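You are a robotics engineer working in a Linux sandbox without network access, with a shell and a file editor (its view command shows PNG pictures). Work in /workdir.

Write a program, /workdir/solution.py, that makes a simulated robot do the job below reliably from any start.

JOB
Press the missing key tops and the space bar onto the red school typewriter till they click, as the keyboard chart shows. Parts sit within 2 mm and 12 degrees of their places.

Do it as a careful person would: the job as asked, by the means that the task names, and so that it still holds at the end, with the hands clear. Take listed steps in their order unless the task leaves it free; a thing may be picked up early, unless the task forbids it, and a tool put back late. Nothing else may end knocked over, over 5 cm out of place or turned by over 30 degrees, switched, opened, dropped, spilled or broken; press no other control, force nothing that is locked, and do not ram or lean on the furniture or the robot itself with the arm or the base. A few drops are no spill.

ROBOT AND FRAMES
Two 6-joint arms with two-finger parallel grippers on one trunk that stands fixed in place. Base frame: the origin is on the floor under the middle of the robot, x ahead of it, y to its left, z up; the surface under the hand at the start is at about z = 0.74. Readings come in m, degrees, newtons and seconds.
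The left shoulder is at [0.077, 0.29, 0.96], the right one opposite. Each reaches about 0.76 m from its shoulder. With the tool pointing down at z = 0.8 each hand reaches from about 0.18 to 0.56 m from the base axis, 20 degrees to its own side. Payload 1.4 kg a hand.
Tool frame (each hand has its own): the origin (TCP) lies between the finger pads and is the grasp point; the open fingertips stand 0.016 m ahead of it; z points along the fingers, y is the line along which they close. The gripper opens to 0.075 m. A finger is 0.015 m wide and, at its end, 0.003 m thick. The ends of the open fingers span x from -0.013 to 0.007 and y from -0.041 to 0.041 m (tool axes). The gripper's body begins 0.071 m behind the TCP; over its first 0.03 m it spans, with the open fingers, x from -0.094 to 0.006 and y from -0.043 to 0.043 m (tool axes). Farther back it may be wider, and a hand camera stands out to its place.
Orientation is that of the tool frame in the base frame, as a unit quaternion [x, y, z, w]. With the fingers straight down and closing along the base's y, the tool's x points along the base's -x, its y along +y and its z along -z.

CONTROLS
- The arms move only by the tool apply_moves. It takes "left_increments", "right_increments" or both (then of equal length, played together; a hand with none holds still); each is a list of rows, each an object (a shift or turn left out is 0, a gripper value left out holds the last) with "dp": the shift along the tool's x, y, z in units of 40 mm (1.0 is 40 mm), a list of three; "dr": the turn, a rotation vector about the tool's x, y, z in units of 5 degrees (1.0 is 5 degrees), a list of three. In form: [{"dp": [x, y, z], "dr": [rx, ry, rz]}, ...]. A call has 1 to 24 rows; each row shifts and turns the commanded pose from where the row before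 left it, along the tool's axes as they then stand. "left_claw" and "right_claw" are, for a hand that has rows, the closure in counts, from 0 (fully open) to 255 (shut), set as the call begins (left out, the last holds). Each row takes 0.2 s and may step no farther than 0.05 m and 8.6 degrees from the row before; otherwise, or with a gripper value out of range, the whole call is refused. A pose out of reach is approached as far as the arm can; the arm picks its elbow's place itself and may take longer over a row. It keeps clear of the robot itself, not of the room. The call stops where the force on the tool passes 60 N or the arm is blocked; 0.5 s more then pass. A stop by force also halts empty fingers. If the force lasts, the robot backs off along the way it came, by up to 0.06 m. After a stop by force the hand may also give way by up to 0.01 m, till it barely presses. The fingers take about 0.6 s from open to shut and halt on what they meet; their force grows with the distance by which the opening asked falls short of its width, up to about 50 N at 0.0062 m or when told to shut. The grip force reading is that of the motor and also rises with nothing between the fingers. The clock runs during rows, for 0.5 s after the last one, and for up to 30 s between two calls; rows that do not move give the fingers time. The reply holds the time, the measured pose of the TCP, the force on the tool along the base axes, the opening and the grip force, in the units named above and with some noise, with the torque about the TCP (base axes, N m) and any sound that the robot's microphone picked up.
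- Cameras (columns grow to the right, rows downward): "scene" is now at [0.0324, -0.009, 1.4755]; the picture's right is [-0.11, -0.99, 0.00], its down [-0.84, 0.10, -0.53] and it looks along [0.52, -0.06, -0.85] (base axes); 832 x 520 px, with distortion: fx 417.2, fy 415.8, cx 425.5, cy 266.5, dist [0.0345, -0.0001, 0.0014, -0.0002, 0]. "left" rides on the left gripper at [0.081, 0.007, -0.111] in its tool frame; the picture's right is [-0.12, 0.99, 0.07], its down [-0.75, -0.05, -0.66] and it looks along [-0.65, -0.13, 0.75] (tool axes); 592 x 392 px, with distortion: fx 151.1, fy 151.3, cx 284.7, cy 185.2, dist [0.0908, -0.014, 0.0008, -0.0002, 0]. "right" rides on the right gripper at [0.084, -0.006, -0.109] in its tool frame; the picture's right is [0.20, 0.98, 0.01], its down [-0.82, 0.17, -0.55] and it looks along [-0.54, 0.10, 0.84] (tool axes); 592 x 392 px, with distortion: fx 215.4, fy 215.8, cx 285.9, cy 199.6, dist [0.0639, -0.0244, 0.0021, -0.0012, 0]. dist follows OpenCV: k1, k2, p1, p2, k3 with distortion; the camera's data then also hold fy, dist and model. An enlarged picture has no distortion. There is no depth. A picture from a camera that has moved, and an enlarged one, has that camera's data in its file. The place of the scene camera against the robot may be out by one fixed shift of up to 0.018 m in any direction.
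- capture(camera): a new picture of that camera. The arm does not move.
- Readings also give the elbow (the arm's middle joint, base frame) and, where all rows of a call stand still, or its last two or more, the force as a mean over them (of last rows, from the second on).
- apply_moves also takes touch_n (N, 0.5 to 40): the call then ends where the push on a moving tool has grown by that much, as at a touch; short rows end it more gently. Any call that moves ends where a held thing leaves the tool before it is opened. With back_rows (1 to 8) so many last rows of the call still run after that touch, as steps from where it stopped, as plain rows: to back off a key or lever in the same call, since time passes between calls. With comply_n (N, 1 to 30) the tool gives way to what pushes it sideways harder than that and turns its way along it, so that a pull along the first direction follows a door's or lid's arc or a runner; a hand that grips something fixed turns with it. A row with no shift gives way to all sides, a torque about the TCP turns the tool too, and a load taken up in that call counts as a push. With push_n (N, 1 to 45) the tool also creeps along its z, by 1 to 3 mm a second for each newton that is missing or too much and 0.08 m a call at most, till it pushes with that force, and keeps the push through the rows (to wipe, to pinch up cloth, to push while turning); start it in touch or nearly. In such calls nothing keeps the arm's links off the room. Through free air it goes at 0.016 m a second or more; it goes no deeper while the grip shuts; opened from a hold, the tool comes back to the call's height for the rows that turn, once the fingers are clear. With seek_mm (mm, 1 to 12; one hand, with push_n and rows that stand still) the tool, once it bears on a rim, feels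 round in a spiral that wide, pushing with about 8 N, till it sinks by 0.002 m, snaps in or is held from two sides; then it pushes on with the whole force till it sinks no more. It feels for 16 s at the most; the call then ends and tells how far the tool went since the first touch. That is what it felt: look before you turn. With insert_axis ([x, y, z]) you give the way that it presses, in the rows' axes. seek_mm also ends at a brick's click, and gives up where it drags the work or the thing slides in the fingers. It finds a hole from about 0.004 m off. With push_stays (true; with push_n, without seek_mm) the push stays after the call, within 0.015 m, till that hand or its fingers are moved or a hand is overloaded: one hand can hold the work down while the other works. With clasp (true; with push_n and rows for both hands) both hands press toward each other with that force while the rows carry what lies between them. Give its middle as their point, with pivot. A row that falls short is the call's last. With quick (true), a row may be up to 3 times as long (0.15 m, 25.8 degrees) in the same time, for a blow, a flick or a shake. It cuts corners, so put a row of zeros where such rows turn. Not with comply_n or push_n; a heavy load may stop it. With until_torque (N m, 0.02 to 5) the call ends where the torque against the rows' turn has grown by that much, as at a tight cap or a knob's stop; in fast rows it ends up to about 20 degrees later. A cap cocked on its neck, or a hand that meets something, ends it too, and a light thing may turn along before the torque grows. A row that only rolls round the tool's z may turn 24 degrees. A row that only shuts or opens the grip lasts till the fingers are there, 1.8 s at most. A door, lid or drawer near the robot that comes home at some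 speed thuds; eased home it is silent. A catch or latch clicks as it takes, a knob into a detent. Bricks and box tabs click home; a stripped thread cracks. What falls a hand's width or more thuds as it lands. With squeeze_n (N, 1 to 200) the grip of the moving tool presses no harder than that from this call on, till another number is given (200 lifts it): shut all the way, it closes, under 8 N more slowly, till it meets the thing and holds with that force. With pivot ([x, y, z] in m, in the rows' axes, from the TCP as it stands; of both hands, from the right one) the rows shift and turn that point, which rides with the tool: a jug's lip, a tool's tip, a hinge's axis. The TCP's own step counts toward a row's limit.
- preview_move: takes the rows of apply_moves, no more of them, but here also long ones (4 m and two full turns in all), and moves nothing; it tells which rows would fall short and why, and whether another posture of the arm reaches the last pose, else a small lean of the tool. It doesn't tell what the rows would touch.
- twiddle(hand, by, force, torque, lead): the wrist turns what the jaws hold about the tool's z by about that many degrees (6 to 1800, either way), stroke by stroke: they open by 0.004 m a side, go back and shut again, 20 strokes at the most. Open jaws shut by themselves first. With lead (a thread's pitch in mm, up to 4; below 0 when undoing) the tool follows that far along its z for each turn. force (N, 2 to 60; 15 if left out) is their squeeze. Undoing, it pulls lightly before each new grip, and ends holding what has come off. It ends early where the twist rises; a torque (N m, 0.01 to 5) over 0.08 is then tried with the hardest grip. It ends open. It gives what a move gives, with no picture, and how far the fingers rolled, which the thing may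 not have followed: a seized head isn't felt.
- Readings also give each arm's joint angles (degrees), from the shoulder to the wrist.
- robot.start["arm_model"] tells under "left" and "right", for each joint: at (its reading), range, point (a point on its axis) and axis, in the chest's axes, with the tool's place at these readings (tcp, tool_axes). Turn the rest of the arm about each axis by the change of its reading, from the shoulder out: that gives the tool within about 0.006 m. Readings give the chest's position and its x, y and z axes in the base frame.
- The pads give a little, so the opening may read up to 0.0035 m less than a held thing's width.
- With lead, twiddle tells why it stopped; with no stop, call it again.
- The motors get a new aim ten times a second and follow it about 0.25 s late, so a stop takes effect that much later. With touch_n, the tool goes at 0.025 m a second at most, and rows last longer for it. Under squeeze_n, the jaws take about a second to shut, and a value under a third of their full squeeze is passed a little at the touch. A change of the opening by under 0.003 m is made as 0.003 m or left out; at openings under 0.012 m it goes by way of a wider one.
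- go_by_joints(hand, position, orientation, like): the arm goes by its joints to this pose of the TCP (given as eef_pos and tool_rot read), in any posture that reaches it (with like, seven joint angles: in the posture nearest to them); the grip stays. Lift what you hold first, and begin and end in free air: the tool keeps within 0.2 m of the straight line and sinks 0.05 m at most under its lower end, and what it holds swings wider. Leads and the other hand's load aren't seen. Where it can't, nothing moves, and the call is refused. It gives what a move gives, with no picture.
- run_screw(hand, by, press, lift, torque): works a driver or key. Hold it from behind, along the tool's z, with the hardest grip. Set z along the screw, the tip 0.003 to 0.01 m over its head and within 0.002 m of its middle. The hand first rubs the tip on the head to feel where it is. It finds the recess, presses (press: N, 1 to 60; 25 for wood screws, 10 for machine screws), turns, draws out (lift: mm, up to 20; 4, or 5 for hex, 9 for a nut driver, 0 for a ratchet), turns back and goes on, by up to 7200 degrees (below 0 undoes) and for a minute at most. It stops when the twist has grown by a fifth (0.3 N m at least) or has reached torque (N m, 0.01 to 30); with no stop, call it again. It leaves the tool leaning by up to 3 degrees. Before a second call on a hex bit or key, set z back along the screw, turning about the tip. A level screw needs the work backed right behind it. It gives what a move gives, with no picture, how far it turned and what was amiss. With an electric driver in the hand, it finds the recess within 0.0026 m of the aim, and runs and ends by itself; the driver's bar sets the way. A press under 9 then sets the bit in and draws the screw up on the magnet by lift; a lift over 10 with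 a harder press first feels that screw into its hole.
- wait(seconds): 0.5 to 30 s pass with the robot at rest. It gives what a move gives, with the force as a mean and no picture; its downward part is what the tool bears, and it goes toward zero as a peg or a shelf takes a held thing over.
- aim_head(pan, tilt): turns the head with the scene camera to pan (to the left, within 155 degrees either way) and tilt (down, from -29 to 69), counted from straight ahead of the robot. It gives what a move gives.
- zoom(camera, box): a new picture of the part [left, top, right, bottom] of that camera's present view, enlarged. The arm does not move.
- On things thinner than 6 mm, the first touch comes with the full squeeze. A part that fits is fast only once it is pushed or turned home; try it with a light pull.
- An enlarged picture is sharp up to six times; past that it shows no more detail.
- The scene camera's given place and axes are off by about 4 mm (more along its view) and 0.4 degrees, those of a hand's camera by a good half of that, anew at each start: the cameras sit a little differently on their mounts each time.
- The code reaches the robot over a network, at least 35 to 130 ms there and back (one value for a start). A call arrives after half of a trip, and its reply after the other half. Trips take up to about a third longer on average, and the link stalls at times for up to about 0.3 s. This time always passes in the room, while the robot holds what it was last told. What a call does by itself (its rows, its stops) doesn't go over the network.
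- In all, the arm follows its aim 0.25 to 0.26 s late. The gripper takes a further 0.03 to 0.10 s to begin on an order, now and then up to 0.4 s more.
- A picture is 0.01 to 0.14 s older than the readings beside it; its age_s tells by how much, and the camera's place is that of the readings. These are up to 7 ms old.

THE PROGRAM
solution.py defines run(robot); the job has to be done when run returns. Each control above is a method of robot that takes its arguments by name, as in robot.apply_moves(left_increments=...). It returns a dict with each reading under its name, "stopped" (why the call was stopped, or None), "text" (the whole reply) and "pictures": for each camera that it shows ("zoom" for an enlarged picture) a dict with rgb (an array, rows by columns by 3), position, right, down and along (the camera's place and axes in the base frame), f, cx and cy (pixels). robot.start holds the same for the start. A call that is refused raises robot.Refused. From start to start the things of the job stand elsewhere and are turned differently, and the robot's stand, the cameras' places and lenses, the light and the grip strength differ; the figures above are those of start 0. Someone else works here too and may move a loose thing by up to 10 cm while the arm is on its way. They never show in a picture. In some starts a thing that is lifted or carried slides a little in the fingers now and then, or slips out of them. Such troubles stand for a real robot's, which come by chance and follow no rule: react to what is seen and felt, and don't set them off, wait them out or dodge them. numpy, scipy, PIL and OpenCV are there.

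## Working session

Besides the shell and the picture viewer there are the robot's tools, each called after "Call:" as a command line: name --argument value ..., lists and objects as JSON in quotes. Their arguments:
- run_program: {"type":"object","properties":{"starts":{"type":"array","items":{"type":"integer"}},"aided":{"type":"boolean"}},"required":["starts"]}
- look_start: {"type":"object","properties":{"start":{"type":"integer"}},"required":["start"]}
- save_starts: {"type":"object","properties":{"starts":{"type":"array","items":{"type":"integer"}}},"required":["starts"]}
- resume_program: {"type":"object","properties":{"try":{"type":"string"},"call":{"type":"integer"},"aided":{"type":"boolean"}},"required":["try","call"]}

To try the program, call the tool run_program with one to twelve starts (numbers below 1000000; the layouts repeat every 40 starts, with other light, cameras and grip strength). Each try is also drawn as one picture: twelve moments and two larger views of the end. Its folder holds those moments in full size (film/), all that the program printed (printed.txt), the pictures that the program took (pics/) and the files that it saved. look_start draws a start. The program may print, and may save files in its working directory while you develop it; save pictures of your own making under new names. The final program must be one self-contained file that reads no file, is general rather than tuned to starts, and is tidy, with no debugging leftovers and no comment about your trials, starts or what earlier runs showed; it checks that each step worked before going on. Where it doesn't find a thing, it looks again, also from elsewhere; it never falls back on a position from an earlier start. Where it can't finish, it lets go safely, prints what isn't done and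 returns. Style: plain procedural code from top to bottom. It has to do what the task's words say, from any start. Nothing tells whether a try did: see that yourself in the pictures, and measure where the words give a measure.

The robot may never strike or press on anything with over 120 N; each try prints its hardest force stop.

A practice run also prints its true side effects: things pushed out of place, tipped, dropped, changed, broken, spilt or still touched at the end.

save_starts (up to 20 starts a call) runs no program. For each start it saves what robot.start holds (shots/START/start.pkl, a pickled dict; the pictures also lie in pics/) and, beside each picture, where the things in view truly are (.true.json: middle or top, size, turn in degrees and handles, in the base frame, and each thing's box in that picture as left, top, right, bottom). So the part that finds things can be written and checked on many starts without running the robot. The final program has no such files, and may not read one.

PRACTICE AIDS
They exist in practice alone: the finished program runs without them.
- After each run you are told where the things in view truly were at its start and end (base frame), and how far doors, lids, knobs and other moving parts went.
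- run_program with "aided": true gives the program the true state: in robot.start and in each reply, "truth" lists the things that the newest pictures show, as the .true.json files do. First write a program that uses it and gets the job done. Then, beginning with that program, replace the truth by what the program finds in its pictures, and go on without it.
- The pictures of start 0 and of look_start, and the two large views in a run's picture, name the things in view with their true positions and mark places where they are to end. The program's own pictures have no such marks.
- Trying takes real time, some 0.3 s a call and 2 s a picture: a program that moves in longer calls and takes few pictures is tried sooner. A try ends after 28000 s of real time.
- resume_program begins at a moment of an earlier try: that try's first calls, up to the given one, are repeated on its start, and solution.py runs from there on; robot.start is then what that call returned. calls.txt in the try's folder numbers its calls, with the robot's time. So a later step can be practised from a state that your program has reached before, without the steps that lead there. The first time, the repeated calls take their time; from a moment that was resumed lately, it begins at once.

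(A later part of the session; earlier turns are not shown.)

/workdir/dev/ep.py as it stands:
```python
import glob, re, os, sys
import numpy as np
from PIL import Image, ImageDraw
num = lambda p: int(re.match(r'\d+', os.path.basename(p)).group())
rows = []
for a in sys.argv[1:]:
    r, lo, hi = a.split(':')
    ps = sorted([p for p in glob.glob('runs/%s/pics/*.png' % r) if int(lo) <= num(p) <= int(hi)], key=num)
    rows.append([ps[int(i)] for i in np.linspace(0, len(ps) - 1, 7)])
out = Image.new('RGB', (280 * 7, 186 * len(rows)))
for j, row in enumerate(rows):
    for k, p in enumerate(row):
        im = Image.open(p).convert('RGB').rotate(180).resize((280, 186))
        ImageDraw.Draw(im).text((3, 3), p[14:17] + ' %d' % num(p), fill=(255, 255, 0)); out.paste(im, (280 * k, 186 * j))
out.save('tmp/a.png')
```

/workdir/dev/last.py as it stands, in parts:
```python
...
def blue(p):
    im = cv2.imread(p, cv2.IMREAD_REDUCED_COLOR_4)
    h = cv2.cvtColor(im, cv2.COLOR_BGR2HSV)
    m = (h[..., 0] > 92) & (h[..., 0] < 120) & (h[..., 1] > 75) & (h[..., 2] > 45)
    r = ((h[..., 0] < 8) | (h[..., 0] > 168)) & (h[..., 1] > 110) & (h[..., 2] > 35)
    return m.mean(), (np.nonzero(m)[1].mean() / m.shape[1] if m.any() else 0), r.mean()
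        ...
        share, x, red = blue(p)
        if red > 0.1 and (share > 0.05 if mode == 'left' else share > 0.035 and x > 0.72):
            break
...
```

View /workdir/tmp/a.png

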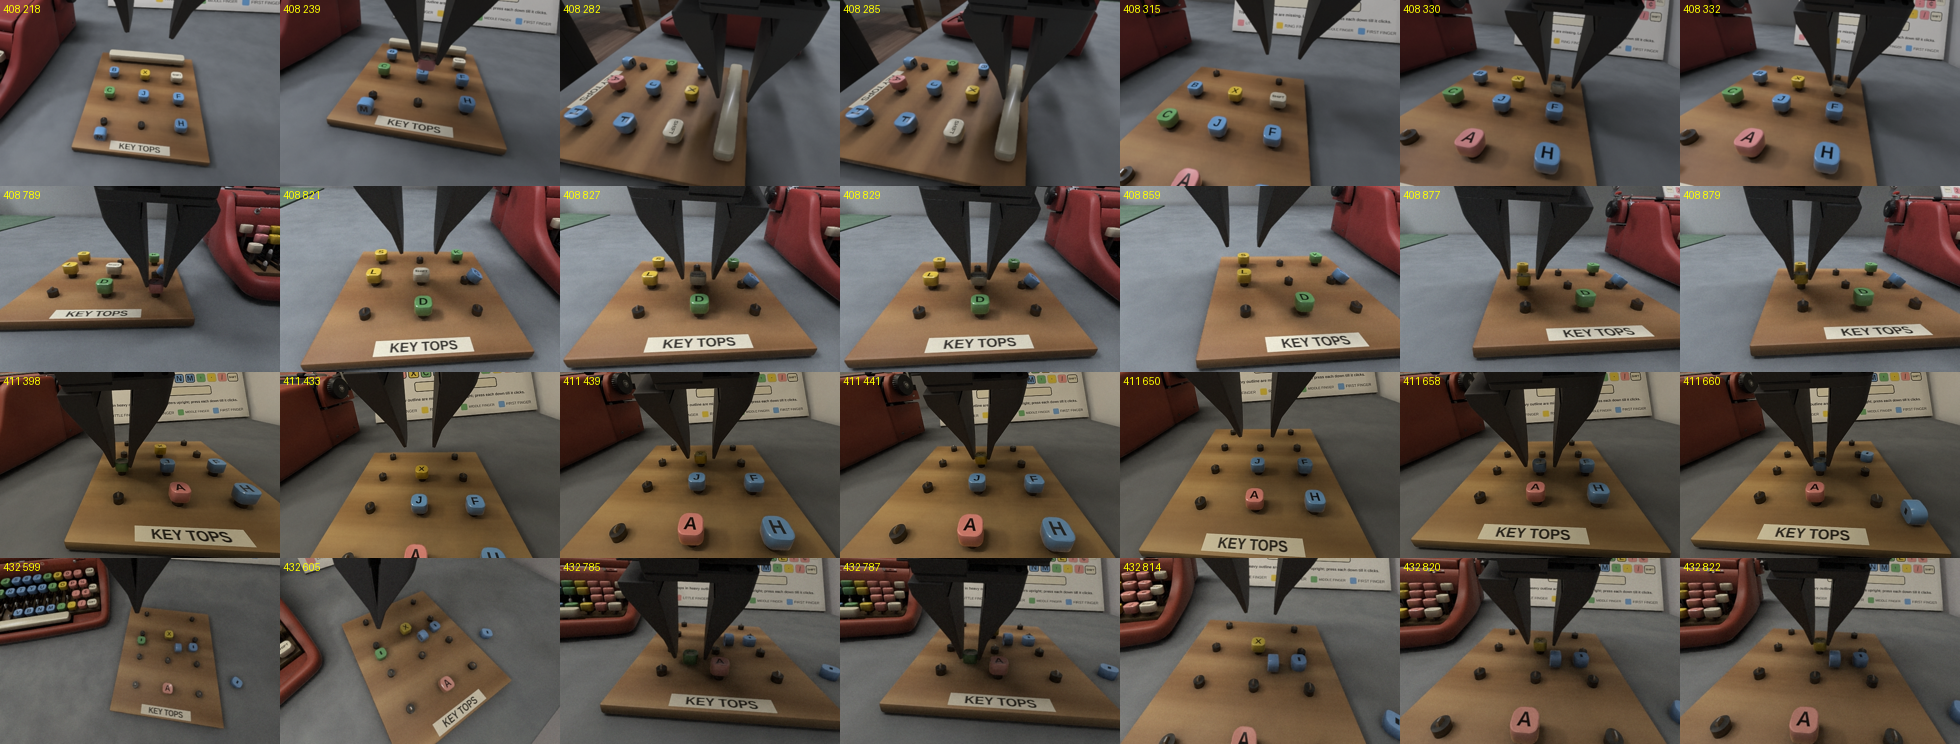

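Call:
run_program --starts '[442,445,447,450,453,456,461,464,467,470,473,479]'

```text
start 442: the program ran to its end; ended at 878 s after 823 calls; force stops 0; side effects: none; picture: runs/054_start442/film.png
truly, at the start (base frame, m): red school typewriter middle [0.575, 0.031, 0.809], turned -72.0 degrees; space bar middle [0.557, -0.288, 0.755], turned -87.0 degrees; letter a key top middle [0.432, -0.294, 0.754], turned -87.0 degrees; letter s key top middle [0.448, 0.343, 0.754], turned -68.0 degrees; letter d key top middle [0.39, 0.267, 0.754], turned -68.0 degrees; letter f key top middle [0.476, -0.34, 0.754], turned -87.0 degrees; letter g key top middle [0.446, 0.239, 0.754], turned -68.0 degrees; letter h key top middle [0.434, -0.342, 0.754], turned -87.0 degrees; letter j key top middle [0.474, -0.292, 0.754], turned -87.0 degrees; letter k key top middle [0.485, 0.255, 0.754], turned -68.0 degrees; letter l key top middle [0.41, 0.327, 0.754], turned -68.0 degrees; letter z key top middle [0.408, 0.223, 0.754], turned -68.0 degrees; letter x key top middle [0.515, -0.29, 0.754], turned -87.0 degrees; letter c key top middle [0.471, -0.245, 0.754], turned -87.0 degrees; letter v key top middle [0.372, 0.311, 0.754], turned -68.0 degrees; letter b key top middle [0.513, -0.243, 0.754], turned -87.0 degrees
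truly, at the end (base frame, m): red school typewriter middle [0.575, 0.031, 0.809], turned -72.0 degrees; space bar middle [0.463, -0.023, 0.768], turned -72.0 degrees; letter a key top middle [0.472, 0.072, 0.78], turned -74.0 degrees; letter s key top middle [0.478, 0.055, 0.78], turned -72.0 degrees; letter d key top middle [0.483, 0.038, 0.78], turned -71.0 degrees; letter f key top middle [0.489, 0.021, 0.78], turned -71.0 degrees; letter g key top middle [0.495, 0.003, 0.78], turned -70.0 degrees; letter h key top middle [0.5, -0.014, 0.78], turned -71.0 degrees; letter j key top middle [0.506, -0.031, 0.78], turned -72.0 degrees; letter k key top middle [0.512, -0.048, 0.78], turned -73.0 degrees; letter l key top middle [0.518, -0.065, 0.78], turned -69.0 degrees; letter z key top middle [0.456, 0.06, 0.771], turned -72.0 degrees; letter x key top middle [0.462, 0.043, 0.771], turned -72.0 degrees; letter c key top middle [0.468, 0.025, 0.771], turned -71.0 degrees; letter v key top middle [0.474, 0.008, 0.771], turned -72.0 degrees; letter b key top middle [0.479, -0.01, 0.771], turned -72.0 degrees

start 445: the program ran to its end; ended at 858 s after 776 calls; force stops 0; side effects: none; picture: runs/054_start445/film.png
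truly, at the start (base frame, m): red school typewriter middle [0.544, -0.013, 0.817], turned -92.0 degrees; space bar middle [0.507, -0.308, 0.765], turned 94.0 degrees; letter a key top middle [0.388, -0.317, 0.765], turned -86.0 degrees; letter s key top middle [0.456, 0.327, 0.765], turned -85.0 degrees; letter d key top middle [0.381, 0.274, 0.765], turned -85.0 degrees; letter f key top middle [0.431, -0.359, 0.765], turned -86.0 degrees; letter g key top middle [0.425, 0.232, 0.765], turned -85.0 degrees; letter h key top middle [0.392, -0.362, 0.765], turned -86.0 degrees; letter j key top middle [0.428, -0.314, 0.765], turned -86.0 degrees; letter k key top middle [0.465, 0.236, 0.765], turned -85.0 degrees; letter l key top middle [0.417, 0.323, 0.765], turned -85.0 degrees; letter z key top middle [0.386, 0.229, 0.765], turned -85.0 degrees; letter x key top middle [0.467, -0.311, 0.765], turned -86.0 degrees; letter c key top middle [0.424, -0.269, 0.765], turned -86.0 degrees; letter v key top middle [0.377, 0.319, 0.765], turned -85.0 degrees; letter b key top middle [0.464, -0.265, 0.765], turned -86.0 degrees
truly, at the end (base frame, m): red school typewriter middle [0.544, -0.013, 0.817], turned -92.0 degrees; space bar middle [0.426, -0.025, 0.778], turned 88.0 degrees; letter a key top middle [0.465, 0.058, 0.789], turned -91.0 degrees; letter s key top middle [0.464, 0.041, 0.789], turned -92.0 degrees; letter d key top middle [0.464, 0.023, 0.789], turned -91.0 degrees; letter f key top middle [0.463, 0.006, 0.789], turned -92.0 degrees; letter g key top middle [0.463, -0.012, 0.789], turned -92.0 degrees; letter h key top middle [0.462, -0.029, 0.789], turned -93.0 degrees; letter j key top middle [0.462, -0.046, 0.789], turned -92.0 degrees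; letter k key top middle [0.462, -0.063, 0.789], turned -92.0 degrees; letter l key top middle [0.461, -0.081, 0.789], turned -92.0 degrees; letter z key top middle [0.447, 0.052, 0.781], turned -92.0 degrees; letter x key top middle [0.447, 0.035, 0.781], turned -92.0 degrees; letter c key top middle [0.446, 0.017, 0.781], turned -92.0 degrees; letter v key top middle [0.445, -0.001, 0.781], turned -92.0 degrees; letter b key top middle [0.445, -0.018, 0.781], turned -92.0 degrees

start 447: the program ran to its end; ended at 994 s after 931 calls; force stops 0; side effects: none; picture: runs/054_start447/film.png
truly, at the start (base frame, m): red school typewriter middle [0.483, 0.03, 0.809], turned -105.0 degrees; space bar middle [0.437, -0.269, 0.756], turned -94.0 degrees; letter a key top middle [0.315, -0.262, 0.756], turned -94.0 degrees; letter s key top middle [0.422, 0.334, 0.756], turned -95.0 degrees; letter d key top middle [0.336, 0.295, 0.756], turned -95.0 degrees; letter f key top middle [0.353, -0.311, 0.756], turned -94.0 degrees; letter g key top middle [0.373, 0.245, 0.756], turned -95.0 degrees; letter h key top middle [0.312, -0.308, 0.756], turned -94.0 degrees; letter j key top middle [0.356, -0.264, 0.756], turned -94.0 degrees; letter k key top middle [0.413, 0.242, 0.756], turned -95.0 degrees; letter l key top middle [0.381, 0.338, 0.756], turned -95.0 degrees; letter z key top middle [0.332, 0.249, 0.756], turned -95.0 degrees; letter x key top middle [0.397, -0.267, 0.756], turned -94.0 degrees; letter c key top middle [0.359, -0.218, 0.756], turned -94.0 degrees; letter v key top middle [0.34, 0.342, 0.756], turned -95.0 degrees; letter b key top middle [0.4, -0.22, 0.756], turned -94.0 degrees
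truly, at the end (base frame, m): red school typewriter middle [0.483, 0.03, 0.809], turned -105.0 degrees; space bar middle [0.363, 0.046, 0.77], turned -105.0 degrees; letter a key top middle [0.421, 0.119, 0.781], turned -105.0 degrees; letter s key top middle [0.416, 0.102, 0.781], turned -104.0 degrees; letter d key top middle [0.412, 0.085, 0.781], turned -104.0 degrees; letter f key top middle [0.407, 0.068, 0.781], turned -104.0 degrees; letter g key top middle [0.403, 0.051, 0.781], turned -105.0 degrees; letter h key top middle [0.398, 0.034, 0.781], turned -105.0 degrees; letter j key top middle [0.394, 0.017, 0.781], turned -105.0 degrees; letter k key top middle [0.389, -0.001, 0.781], turned -105.0 degrees; letter l key top middle [0.385, -0.018, 0.781], turned -105.0 degrees; letter z key top middle [0.402, 0.118, 0.772], turned -106.0 degrees; letter x key top middle [0.397, 0.101, 0.772], turned -104.0 degrees; letter c key top middle [0.393, 0.083, 0.772], turned -103.0 degrees; letter v key top middle [0.388, 0.066, 0.772], turned -105.0 degrees; letter b key top middle [0.383, 0.048, 0.772], turned -104.0 degrees

start 450: the program ran to its end; ended at 1204 s after 1080 calls; force stops 0; side effects: none; picture: runs/054_start450/film.png
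truly, at the start (base frame, m): red school typewriter middle [0.606, 0.053, 0.821], turned -95.0 degrees; space bar middle [0.562, -0.209, 0.769], turned 106.0 degrees; letter a key top middle [0.448, -0.241, 0.769], turned -74.0 degrees; letter s key top middle [0.549, 0.439, 0.769], turned -96.0 degrees; letter d key top middle [0.465, 0.401, 0.769], turned -96.0 degrees; letter f key top middle [0.498, -0.274, 0.769], turned -74.0 degrees; letter g key top middle [0.5, 0.352, 0.769], turned -96.0 degrees; letter h key top middle [0.46, -0.285, 0.769], turned -74.0 degrees; letter j key top middle [0.486, -0.231, 0.769], turned -74.0 degrees; letter k key top middle [0.54, 0.348, 0.769], turned -96.0 degrees; letter l key top middle [0.509, 0.442, 0.769], turned -96.0 degrees; letter z key top middle [0.461, 0.356, 0.769], turned -96.0 degrees; letter x key top middle [0.524, -0.22, 0.769], turned -74.0 degrees; letter c key top middle [0.474, -0.187, 0.769], turned -74.0 degrees; letter v key top middle [0.47, 0.446, 0.769], turned -96.0 degrees; letter b key top middle [0.512, -0.176, 0.769], turned -74.0 degrees
truly, at the end (base frame, m): red school typewriter middle [0.606, 0.053, 0.821], turned -95.0 degrees; space bar middle [0.488, 0.048, 0.782], turned 85.0 degrees; letter a key top middle [0.531, 0.128, 0.793], turned -93.0 degrees; letter s key top middle [0.53, 0.11, 0.793], turned -95.0 degrees; letter d key top middle [0.528, 0.093, 0.793], turned -95.0 degrees; letter f key top middle [0.527, 0.076, 0.793], turned -95.0 degrees; letter g key top middle [0.525, 0.059, 0.793], turned -95.0 degrees; letter h key top middle [0.524, 0.042, 0.793], turned -97.0 degrees; letter j key top middle [0.523, 0.024, 0.793], turned -95.0 degrees; letter k key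 top middle [0.521, 0.007, 0.793], turned -95.0 degrees; letter l key top middle [0.52, -0.01, 0.793], turned -95.0 degrees; letter z key top middle [0.513, 0.123, 0.785], turned -94.0 degrees; letter x key top middle [0.511, 0.106, 0.785], turned -95.0 degrees; letter c key top middle [0.51, 0.088, 0.785], turned -94.0 degrees; letter v key top middle [0.509, 0.071, 0.785], turned -97.0 degrees; letter b key top middle [0.507, 0.053, 0.785], turned -96.0 degrees

start 453: the program ran to its end; ended at 1108 s after 980 calls; force stops 0; side effects: none; picture: runs/054_start453/film.png
truly, at the start (base frame, m): red school typewriter middle [0.552, -0.025, 0.821], turned -106.0 degrees; space bar middle [0.562, -0.331, 0.768], turned -78.0 degrees; letter a key top middle [0.442, -0.357, 0.768], turned -78.0 degrees; letter s key top middle [0.465, 0.307, 0.768], turned -83.0 degrees; letter d key top middle [0.39, 0.251, 0.768], turned -83.0 degrees; letter f key top middle [0.492, -0.394, 0.768], turned -78.0 degrees; letter g key top middle [0.436, 0.209, 0.768], turned -83.0 degrees; letter h key top middle [0.452, -0.402, 0.768], turned -78.0 degrees; letter j key top middle [0.482, -0.348, 0.768], turned -78.0 degrees; letter k key top middle [0.476, 0.214, 0.768], turned -83.0 degrees; letter l key top middle [0.425, 0.302, 0.768], turned -83.0 degrees; letter z key top middle [0.395, 0.204, 0.768], turned -83.0 degrees; letter x key top middle [0.522, -0.34, 0.768], turned -78.0 degrees; letter c key top middle [0.472, -0.302, 0.768], turned -78.0 degrees; letter v key top middle [0.384, 0.297, 0.768], turned -83.0 degrees; letter b key top middle [0.512, -0.294, 0.768], turned -78.0 degrees
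truly, at the end (base frame, m): red school typewriter middle [0.552, -0.025, 0.821], turned -106.0 degrees; space bar middle [0.432, -0.007, 0.781], turned -105.0 degrees; letter a key top middle [0.491, 0.065, 0.793], turned -105.0 degrees; letter s key top middle [0.486, 0.048, 0.793], turned -106.0 degrees; letter d key top middle [0.481, 0.031, 0.793], turned -106.0 degrees; letter f key top middle [0.477, 0.014, 0.793], turned -105.0 degrees; letter g key top middle [0.472, -0.003, 0.793], turned -106.0 degrees; letter h key top middle [0.467, -0.021, 0.793], turned -105.0 degrees; letter j key top middle [0.463, -0.038, 0.793], turned -105.0 degrees; letter k key top middle [0.458, -0.055, 0.793], turned -106.0 degrees; letter l key top middle [0.453, -0.072, 0.793], turned -106.0 degrees; letter z key top middle [0.472, 0.064, 0.784], turned -105.0 degrees; letter x key top middle [0.467, 0.047, 0.784], turned -105.0 degrees; letter c key top middle [0.462, 0.029, 0.784], turned -106.0 degrees; letter v key top middle [0.457, 0.012, 0.784], turned -106.0 degrees; letter b key top middle [0.452, -0.006, 0.784], turned -105.0 degrees

start 456: the program ran to its end; ended at 1602 s after 1453 calls; force stops 0; side effects: none; picture: runs/054_start456/film.png
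truly, at the start (base frame, m): red school typewriter middle [0.69, 0.064, 0.814], turned -180.0 degrees; space bar middle [0.581, -0.265, 0.76], turned -94.0 degrees; letter a key top middle [0.458, -0.256, 0.76], turned -94.0 degrees; letter s key top middle [0.526, 0.384, 0.76], turned -100.0 degrees; letter d key top middle [0.437, 0.353, 0.76], turned -100.0 degrees; letter f key top middle [0.496, -0.305, 0.76], turned -94.0 degrees; letter g key top middle [0.47, 0.299, 0.76], turned -100.0 degrees; letter h key top middle [0.455, -0.302, 0.76], turned -94.0 degrees; letter j key top middle [0.499, -0.259, 0.76], turned -94.0 degrees; letter k key top middle [0.51, 0.292, 0.76], turned -100.0 degrees; letter l key top middle [0.486, 0.392, 0.76], turned -100.0 degrees; letter z key top middle [0.429, 0.306, 0.76], turned -100.0 degrees; letter x key top middle [0.54, -0.262, 0.76], turned -94.0 degrees; letter c key top middle [0.503, -0.212, 0.76], turned -94.0 degrees; letter v key top middle [0.445, 0.399, 0.76], turned -100.0 degrees; letter b key top middle [0.544, -0.215, 0.76], turned -94.0 degrees
truly, at the end (base frame, m): red school typewriter middle [0.564, -0.025, 0.814], turned -99.0 degrees; space bar middle [0.441, -0.021, 0.773], turned -99.0 degrees; letter a key top middle [0.492, 0.058, 0.785], turned -99.0 degrees; letter s key top middle [0.489, 0.04, 0.785], turned -99.0 degrees; letter d key top middle [0.486, 0.023, 0.785], turned -98.0 degrees; letter f key top middle [0.483, 0.005, 0.785], turned -98.0 degrees; letter g key top middle [0.481, -0.013, 0.785], turned -99.0 degrees; letter h key top middle [0.478, -0.03, 0.785], turned -100.0 degrees; letter j key top middle [0.475, -0.048, 0.785], turned -102.0 degrees; letter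 k key top middle [0.472, -0.065, 0.785], turned -99.0 degrees; letter l key top middle [0.469, -0.083, 0.785], turned -99.0 degrees; letter z key top middle [0.473, 0.055, 0.776], turned -99.0 degrees; letter x key top middle [0.47, 0.037, 0.776], turned -99.0 degrees; letter c key top middle [0.467, 0.019, 0.776], turned -99.0 degrees; letter v key top middle [0.464, 0.001, 0.776], turned -99.0 degrees; letter b key top middle [0.461, -0.017, 0.776], turned -99.0 degrees

start 461: the program ran to its end; ended at 1062 s after 962 calls; force stops 0; side effects: none; picture: runs/054_start461/film.png
truly, at the start (base frame, m): red school typewriter middle [0.631, -0.053, 0.815], turned -75.0 degrees; space bar middle [0.587, -0.366, 0.764], turned -106.0 degrees; letter a key top middle [0.472, -0.334, 0.763], turned -106.0 degrees; letter s key top middle [0.54, 0.269, 0.763], turned -90.0 degrees; letter d key top middle [0.461, 0.223, 0.763], turned -90.0 degrees; letter f key top middle [0.498, -0.388, 0.763], turned -106.0 degrees; letter g key top middle [0.501, 0.177, 0.763], turned -90.0 degrees; letter h key top middle [0.46, -0.378, 0.763], turned -106.0 degrees; letter j key top middle [0.51, -0.344, 0.763], turned -106.0 degrees; letter k key top middle [0.541, 0.178, 0.763], turned -90.0 degrees; letter l key top middle [0.501, 0.268, 0.763], turned -90.0 degrees; letter z key top middle [0.461, 0.177, 0.763], turned -90.0 degrees; letter x key top middle [0.548, -0.355, 0.763], turned -106.0 degrees; letter c key top middle [0.522, -0.301, 0.763], turned -106.0 degrees; letter v key top middle [0.461, 0.268, 0.763], turned -90.0 degrees; letter b key top middle [0.561, -0.311, 0.763], turned -106.0 degrees
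truly, at the end (base frame, m): red school typewriter middle [0.6, -0.019, 0.815], turned -90.0 degrees; space bar middle [0.483, -0.033, 0.777], turned -90.0 degrees; letter a key top middle [0.519, 0.05, 0.788], turned -90.0 degrees; letter s key top middle [0.519, 0.033, 0.788], turned -91.0 degrees; letter d key top middle [0.519, 0.016, 0.788], turned -91.0 degrees; letter f key top middle [0.519, -0.002, 0.788], turned -90.0 degrees; letter g key top middle [0.519, -0.019, 0.788], turned -91.0 degrees; letter h key top middle [0.519, -0.036, 0.788], turned -92.0 degrees; letter j key top middle [0.519, -0.054, 0.788], turned -90.0 degrees; letter k key top middle [0.519, -0.071, 0.788], turned -91.0 degrees; letter l key top middle [0.519, -0.088, 0.788], turned -90.0 degrees; letter z key top middle [0.501, 0.044, 0.779], turned -91.0 degrees; letter x key top middle [0.501, 0.027, 0.779], turned -90.0 degrees; letter c key top middle [0.501, 0.009, 0.779], turned -90.0 degrees; letter v key top middle [0.501, -0.008, 0.779], turned -90.0 degrees; letter b key top middle [0.501, -0.026, 0.779], turned -91.0 degrees

start 464: the program ran to its end; ended at 1322 s after 1228 calls; force stops 0; side effects: none; picture: runs/054_start464/film.png
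truly, at the start (base frame, m): red school typewriter middle [0.648, 0.129, 0.814], turned -99.0 degrees; space bar middle [0.629, -0.203, 0.763], turned -80.0 degrees; letter a key top middle [0.514, -0.223, 0.763], turned -80.0 degrees; letter s key top middle [0.531, 0.432, 0.763], turned -63.0 degrees; letter d key top middle [0.481, 0.357, 0.763], turned -63.0 degrees; letter f key top middle [0.56, -0.261, 0.763], turned -80.0 degrees; letter g key top middle [0.536, 0.335, 0.763], turned -63.0 degrees; letter h key top middle [0.522, -0.267, 0.763], turned -80.0 degrees; letter j key top middle [0.553, -0.217, 0.763], turned -80.0 degrees; letter k key top middle [0.571, 0.352, 0.763], turned -63.0 degrees; letter l key top middle [0.496, 0.414, 0.763], turned -63.0 degrees; letter z key top middle [0.501, 0.317, 0.763], turned -63.0 degrees; letter x key top middle [0.591, -0.21, 0.763], turned -80.0 degrees; letter c key top middle [0.545, -0.173, 0.763], turned -80.0 degrees; letter v key top middle [0.461, 0.397, 0.763], turned -63.0 degrees; letter b key top middle [0.583, -0.166, 0.763], turned -80.0 degrees
truly, at the end (base frame, m): red school typewriter middle [0.591, 0.093, 0.814], turned -81.0 degrees; space bar middle [0.481, 0.06, 0.776], turned -81.0 degrees; letter a key top middle [0.502, 0.146, 0.787], turned -81.0 degrees; letter s key top middle [0.505, 0.13, 0.787], turned -82.0 degrees; letter d key top middle [0.508, 0.113, 0.787], turned -81.0 degrees; letter f key top middle [0.51, 0.096, 0.787], turned -81.0 degrees; letter g key top middle [0.513, 0.08, 0.787], turned -81.0 degrees; letter h key top middle [0.516, 0.063, 0.787], turned -80.0 degrees; letter j key top middle [0.519, 0.046, 0.787], turned -81.0 degrees; letter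 k key top middle [0.522, 0.029, 0.787], turned -81.0 degrees; letter l key top middle [0.524, 0.013, 0.787], turned -82.0 degrees; letter z key top middle [0.486, 0.138, 0.778], turned -80.0 degrees; letter x key top middle [0.489, 0.121, 0.778], turned -81.0 degrees; letter c key top middle [0.492, 0.104, 0.778], turned -80.0 degrees; letter v key top middle [0.494, 0.087, 0.778], turned -81.0 degrees; letter b key top middle [0.497, 0.07, 0.778], turned -79.0 degrees

start 467: the program ran to its end; ended at 2124 s after 1997 calls; force stops 0; side effects: none; picture: runs/054_start467/film.png
truly, at the start (base frame, m): red school typewriter middle [0.668, 0.001, 0.809], turned -179.0 degrees; space bar middle [0.574, -0.316, 0.756], turned 87.0 degrees; letter s key top middle [0.536, 0.303, 0.755], turned -100.0 degrees; letter d key top middle [0.448, 0.271, 0.755], turned -100.0 degrees; letter f key top middle [0.49, -0.358, 0.755], turned -93.0 degrees; letter g key top middle [0.48, 0.218, 0.755], turned -100.0 degrees; letter h key top middle [0.449, -0.356, 0.755], turned -93.0 degrees; letter j key top middle [0.493, -0.312, 0.755], turned -93.0 degrees; letter k key top middle [0.52, 0.211, 0.755], turned -100.0 degrees; letter l key top middle [0.496, 0.31, 0.755], turned -100.0 degrees; letter z key top middle [0.44, 0.225, 0.755], turned -100.0 degrees; letter x key top middle [0.533, -0.314, 0.755], turned -93.0 degrees; letter c key top middle [0.495, -0.265, 0.755], turned -93.0 degrees; letter v key top middle [0.456, 0.317, 0.755], turned -100.0 degrees; letter b key top middle [0.536, -0.268, 0.755], turned -93.0 degrees; letter n key top middle [0.528, 0.257, 0.755], turned -100.0 degrees
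truly, at the end (base frame, m): red school typewriter middle [0.562, -0.038, 0.809], turned -98.0 degrees; space bar middle [0.441, -0.036, 0.769], turned 82.0 degrees; letter a key top middle [0.49, 0.043, 0.781], turned -98.0 degrees; letter s key top middle [0.487, 0.025, 0.781], turned -99.0 degrees; letter d key top middle [0.485, 0.008, 0.781], turned -98.0 degrees; letter f key top middle [0.482, -0.01, 0.781], turned -100.0 degrees; letter g key top middle [0.48, -0.027, 0.781], turned -98.0 degrees; letter h key top middle [0.478, -0.045, 0.781], turned -99.0 degrees; letter j key top middle [0.475, -0.062, 0.781], turned -98.0 degrees; letter k key top middle [0.473, -0.08, 0.781], turned -98.0 degrees; letter l key top middle [0.47, -0.097, 0.781], turned -98.0 degrees; letter z key top middle [0.471, 0.04, 0.772], turned -98.0 degrees; letter x key top middle [0.468, 0.022, 0.772], turned -99.0 degrees; letter c key top middle [0.466, 0.004, 0.772], turned -97.0 degrees; letter v key top middle [0.463, -0.014, 0.772], turned -98.0 degrees; letter b key top middle [0.461, -0.032, 0.772], turned -98.0 degrees

start 470: the program ran to its end; ended at 1088 s after 942 calls; force stops 0; side effects: none; picture: runs/054_start470/film.png
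truly, at the start (base frame, m): red school typewriter middle [0.637, 0.102, 0.821], turned -66.0 degrees; space bar middle [0.603, -0.268, 0.769], turned 76.0 degrees; letter a key top middle [0.486, -0.24, 0.768], turned -104.0 degrees; letter s key top middle [0.535, 0.41, 0.768], turned -95.0 degrees; letter d key top middle [0.451, 0.371, 0.768], turned -95.0 degrees; letter f key top middle [0.514, -0.294, 0.768], turned -104.0 degrees; letter g key top middle [0.487, 0.322, 0.768], turned -95.0 degrees; letter h key top middle [0.475, -0.285, 0.768], turned -104.0 degrees; letter j key top middle [0.525, -0.25, 0.768], turned -104.0 degrees; letter k key top middle [0.527, 0.318, 0.768], turned -95.0 degrees; letter l key top middle [0.495, 0.413, 0.768], turned -95.0 degrees; letter z key top middle [0.447, 0.325, 0.768], turned -95.0 degrees; letter x key top middle [0.564, -0.259, 0.768], turned -104.0 degrees; letter c key top middle [0.536, -0.205, 0.768], turned -104.0 degrees; letter v key top middle [0.455, 0.416, 0.768], turned -95.0 degrees; letter b key top middle [0.575, -0.214, 0.768], turned -104.0 degrees
truly, at the end (base frame, m): red school typewriter middle [0.553, 0.107, 0.821], turned -75.0 degrees; space bar middle [0.442, 0.062, 0.782], turned 105.0 degrees; letter a key top middle [0.456, 0.153, 0.793], turned -75.0 degrees; letter s key top middle [0.46, 0.136, 0.793], turned -75.0 degrees; letter d key top middle [0.465, 0.119, 0.793], turned -75.0 degrees; letter f key top middle [0.469, 0.102, 0.793], turned -75.0 degrees; letter g key top middle [0.474, 0.085, 0.793], turned -75.0 degrees; letter h key top middle [0.478, 0.069, 0.793], turned -74.0 degrees; letter j key top middle [0.483, 0.052, 0.793], turned -75.0 degrees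; letter k key top middle [0.487, 0.035, 0.793], turned -73.0 degrees; letter l key top middle [0.492, 0.018, 0.793], turned -75.0 degrees; letter z key top middle [0.44, 0.143, 0.785], turned -74.0 degrees; letter x key top middle [0.445, 0.125, 0.785], turned -74.0 degrees; letter c key top middle [0.449, 0.108, 0.785], turned -78.0 degrees; letter v key top middle [0.454, 0.091, 0.785], turned -74.0 degrees; letter b key top middle [0.458, 0.074, 0.785], turned -75.0 degrees

start 473: the program ran to its end; ended at 1326 s after 1169 calls; force stops 0; side effects: none; picture: runs/054_start473/film.png
truly, at the start (base frame, m): red school typewriter middle [0.608, 0.033, 0.809], turned 103.0 degrees; space bar middle [0.428, -0.315, 0.756], turned -89.0 degrees; letter a key top middle [0.305, -0.318, 0.755], turned -89.0 degrees; letter s key top middle [0.37, 0.325, 0.755], turned -89.0 degrees; letter d key top middle [0.289, 0.276, 0.755], turned -89.0 degrees; letter f key top middle [0.347, -0.364, 0.755], turned -89.0 degrees; letter g key top middle [0.331, 0.23, 0.755], turned -89.0 degrees; letter h key top middle [0.306, -0.365, 0.755], turned -89.0 degrees; letter j key top middle [0.346, -0.317, 0.755], turned -89.0 degrees; letter k key top middle [0.372, 0.231, 0.755], turned -89.0 degrees; letter l key top middle [0.329, 0.324, 0.755], turned -89.0 degrees; letter z key top middle [0.29, 0.229, 0.755], turned -89.0 degrees; letter x key top middle [0.387, -0.316, 0.755], turned -89.0 degrees; letter c key top middle [0.345, -0.27, 0.755], turned -89.0 degrees; letter v key top middle [0.288, 0.323, 0.755], turned -89.0 degrees; letter b key top middle [0.386, -0.269, 0.755], turned -89.0 degrees
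truly, at the end (base frame, m): red school typewriter middle [0.461, -0.037, 0.809], turned -123.0 degrees; space bar middle [0.35, 0.016, 0.769], turned -122.0 degrees; letter a key top middle [0.428, 0.069, 0.781], turned -122.0 degrees; letter s key top middle [0.419, 0.053, 0.781], turned -123.0 degrees; letter d key top middle [0.409, 0.038, 0.781], turned -123.0 degrees; letter f key top middle [0.4, 0.023, 0.781], turned -122.0 degrees; letter g key top middle [0.39, 0.008, 0.781], turned -123.0 degrees; letter h key top middle [0.38, -0.007, 0.781], turned -122.0 degrees; letter j key top middle [0.371, -0.022, 0.781], turned -123.0 degrees; letter k key top middle [0.361, -0.037, 0.781], turned -123.0 degrees; letter l key top middle [0.351, -0.052, 0.781], turned -124.0 degrees; letter z key top middle [0.41, 0.073, 0.772], turned -122.0 degrees; letter x key top middle [0.4, 0.058, 0.772], turned -123.0 degrees; letter c key top middle [0.39, 0.043, 0.772], turned -122.0 degrees; letter v key top middle [0.38, 0.027, 0.772], turned -123.0 degrees; letter b key top middle [0.37, 0.012, 0.772], turned -123.0 degrees

start 479: the program ran to its end; ended at 852 s after 794 calls; force stops 0; side effects: none; picture: runs/054_start479/film.png
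truly, at the start (base frame, m): red school typewriter middle [0.553, 0.008, 0.813], turned -79.0 degrees; space bar middle [0.583, -0.283, 0.762], turned 78.0 degrees; letter a key top middle [0.468, -0.258, 0.762], turned -102.0 degrees; letter s key top middle [0.56, 0.357, 0.762], turned -88.0 degrees; letter d key top middle [0.483, 0.309, 0.762], turned -88.0 degrees; letter f key top middle [0.497, -0.311, 0.762], turned -102.0 degrees; letter g key top middle [0.524, 0.266, 0.762], turned -88.0 degrees; letter h key top middle [0.458, -0.302, 0.762], turned -102.0 degrees; letter j key top middle [0.506, -0.267, 0.762], turned -102.0 degrees; letter k key top middle [0.564, 0.267, 0.762], turned -88.0 degrees; letter l key top middle [0.521, 0.356, 0.762], turned -88.0 degrees; letter z key top middle [0.485, 0.264, 0.762], turned -88.0 degrees; letter x key top middle [0.545, -0.275, 0.762], turned -102.0 degrees; letter c key top middle [0.516, -0.223, 0.762], turned -102.0 degrees; letter v key top middle [0.482, 0.354, 0.762], turned -88.0 degrees; letter b key top middle [0.554, -0.231, 0.762], turned -102.0 degrees
truly, at the end (base frame, m): red school typewriter middle [0.553, 0.008, 0.813], turned -79.0 degrees; space bar middle [0.442, -0.028, 0.775], turned 101.0 degrees; letter a key top middle [0.461, 0.06, 0.786], turned -80.0 degrees; letter s key top middle [0.464, 0.043, 0.786], turned -80.0 degrees; letter d key top middle [0.468, 0.026, 0.786], turned -79.0 degrees; letter f key top middle [0.471, 0.009, 0.786], turned -81.0 degrees; letter g key top middle [0.474, -0.008, 0.786], turned -80.0 degrees; letter h key top middle [0.478, -0.024, 0.786], turned -79.0 degrees; letter j key top middle [0.481, -0.041, 0.786], turned -79.0 degrees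; letter k key top middle [0.484, -0.058, 0.786], turned -77.0 degrees; letter l key top middle [0.487, -0.075, 0.786], turned -80.0 degrees; letter z key top middle [0.445, 0.05, 0.778], turned -79.0 degrees; letter x key top middle [0.448, 0.033, 0.778], turned -79.0 degrees; letter c key top middle [0.452, 0.016, 0.778], turned -79.0 degrees; letter v key top middle [0.455, -0.001, 0.778], turned -81.0 degrees; letter b key top middle [0.458, -0.018, 0.778], turned -78.0 degrees
```

```bash
cd /workdir && cat runs/054_*/printed.txt | wc -c; sed -i 's/(h\[..., 0\] > 92) & (h\[..., 0\] < 120) & (h\[..., 1\] > 75)/(h[..., 0] > 84) \& (h[..., 0] < 122) \& (h[..., 1] > 68)/; s/red > 0.1 and/red > 0.03 and/; s/(h\[..., 0\] < 8)/(h[..., 0] < 11)/' dev/last.py; python3 dev/last.py '054_*' left; python3 dev/rs.py 054 442:0.518,-0.065,0.78,-72 445:0.461,-0.081,0.789,-92 447:0.385,-0.018,0.781,-105 450:0.52,-0.01,0.793,-95 453:0.453,-0.072,0.793,-106 456:0.469,-0.083,0.785,-99 461:0.519,-0.088,0.788,-90 464:0.524,0.013,0.787,-81 467:0.47,-0.097,0.781,-98 470:0.492,0.018,0.793,-75 473:0.351,-0.052,0.781,-123 479:0.487,-0.075,0.786,-79
python3 - <<'EOF'
import glob, re
# the search for a fallen key takes three pictures in a row from each of three sides
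for r in sorted(glob.glob('runs/05[34]_*')):
    rows = [l.split() for l in open(r + '/calls.txt') if l[0].isdigit()]
    s = ''.join('z' if x[3] == 'zoom' else 'm' for x in rows)
    print(r[5:], [(m.start(), rows[m.start()][1]) for m in re.finditer(r'(z{3,}m{1,4}){4,}', s) if m.start() > 60])
EOF
```

```text
0
(1920, 954)
053_start400 []
053_start401 []
053_start403 []
053_start408 [(343, '352.2'), (1003, '1022.8')]
053_start411 [(664, '679.2'), (778, '793.1')]
053_start414 []
053_start417 []
053_start419 []
053_start422 []
053_start428 []
053_start432 [(242, '258.3'), (543, '594.7'), (629, '681.5'), (1000, '1096.8'), (1146, '1255.8'), (1376, '1488.8')]
053_start437 []
054_start442 []
054_start445 []
054_start447 []
054_start450 []
054_start453 []
054_start456 []
054_start461 []
054_start464 []
054_start467 [(417, '469.5'), (583, '639.1'), (792, '879.3'), (1073, '1186.2'), (1109, '1216.2'), (1145, '1245.2'), (1181, '1276.1'), (1506, '1614.6'), (1590, '1697.6')]
054_start470 []
054_start473 []
054_start479 []
```

View /workdir/tmp/left.png

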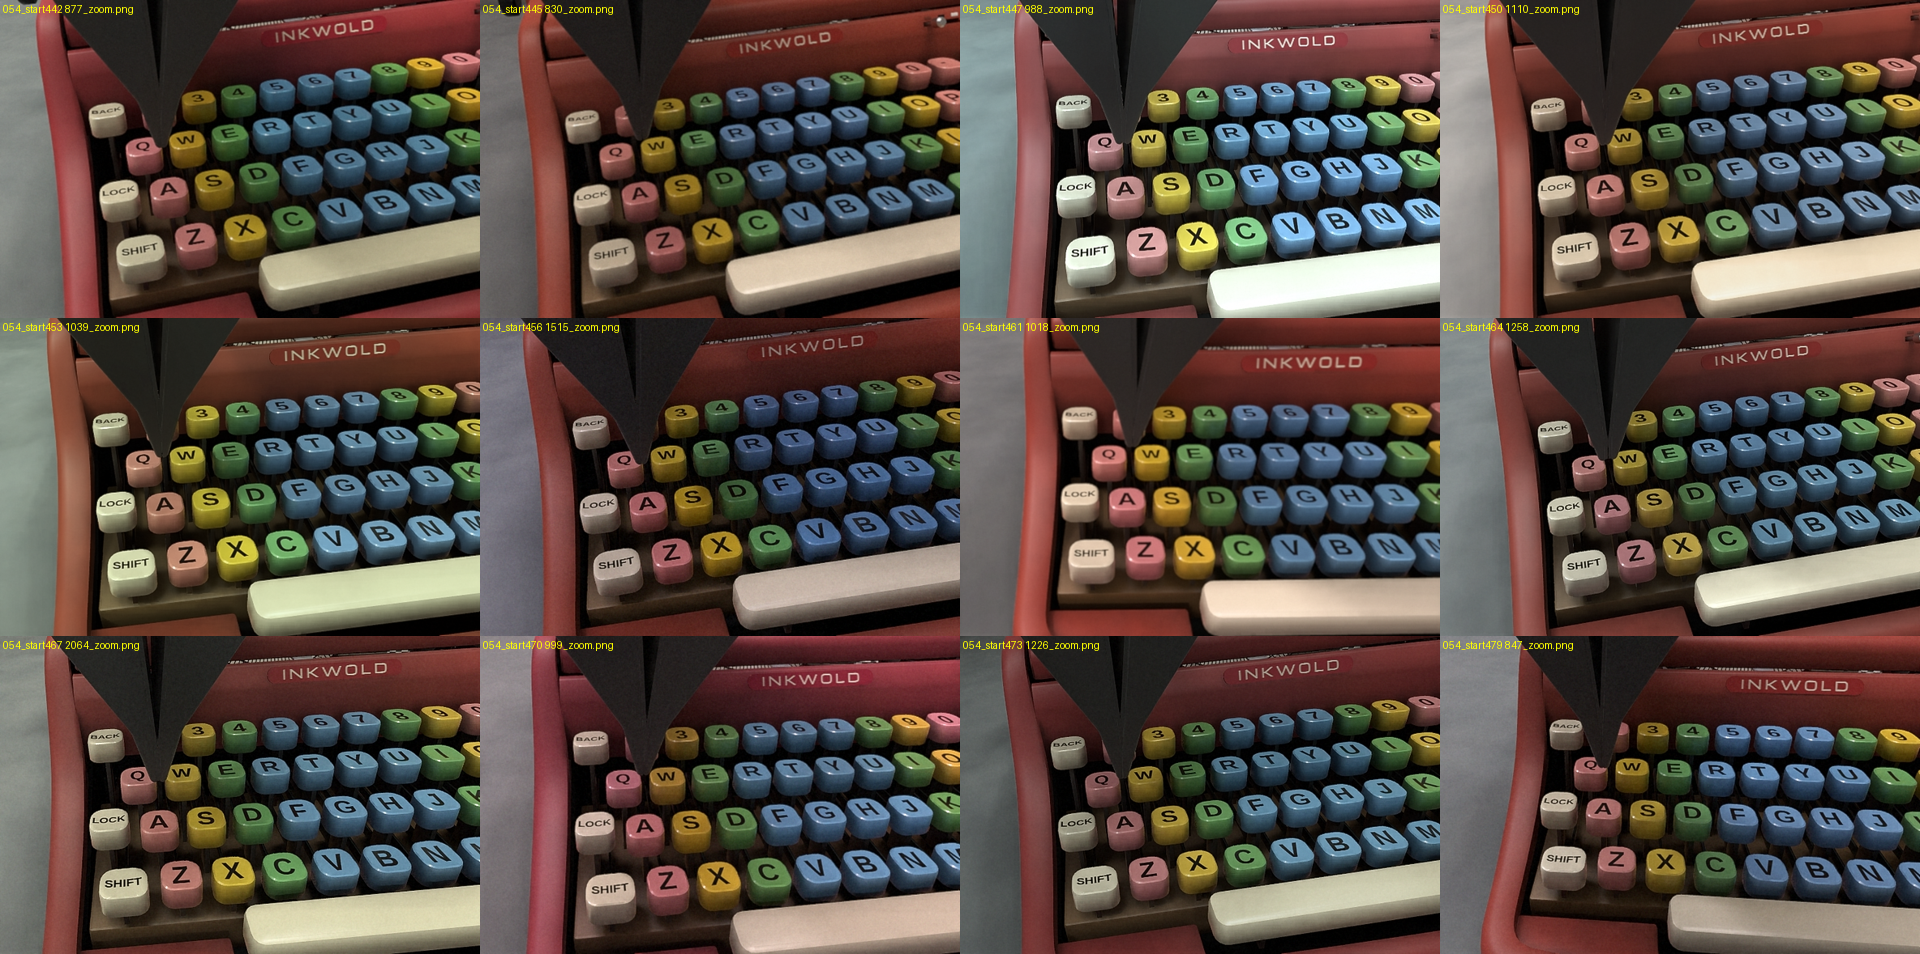

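View /workdir/tmp/right.png

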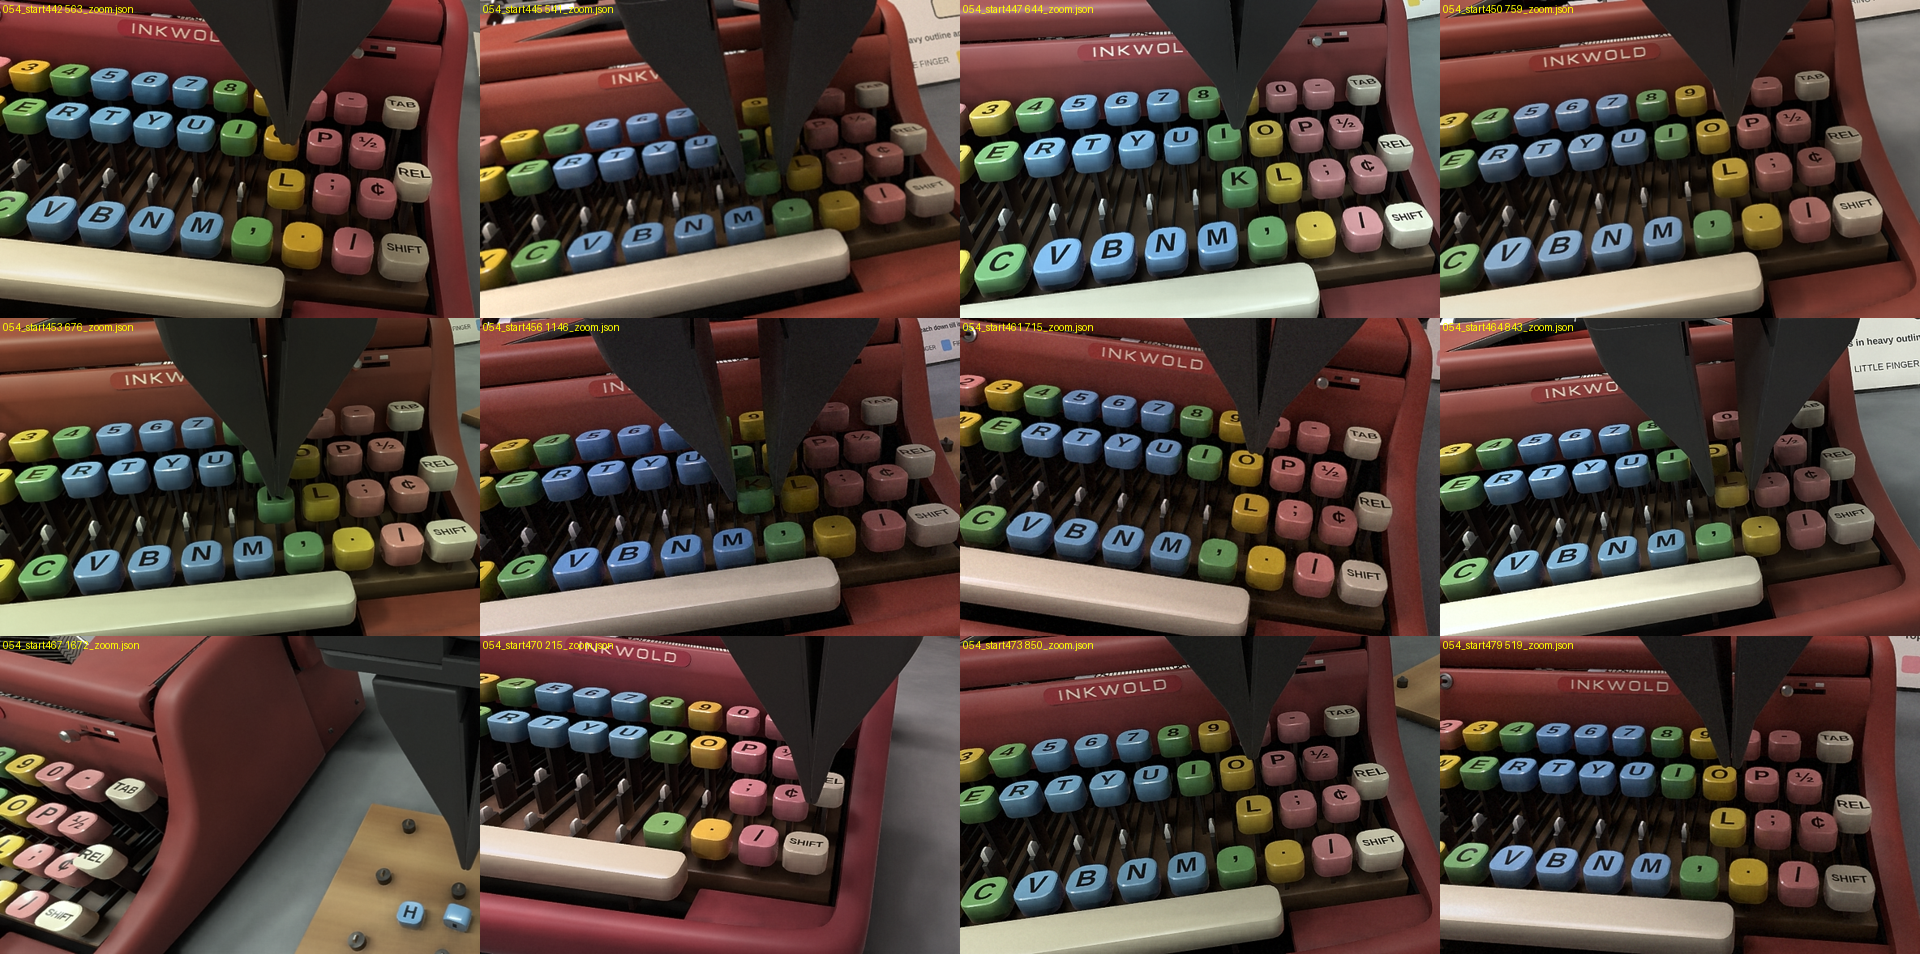

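```bash
cd /workdir && python3 dev/ep.py 054_start467:370:425 054_start467:425:475 053_start432:140:215 053_start432:215:290 053_start432:440:600 053_start408:150:218 053_start408:560:790
```

```text
(no output)
```

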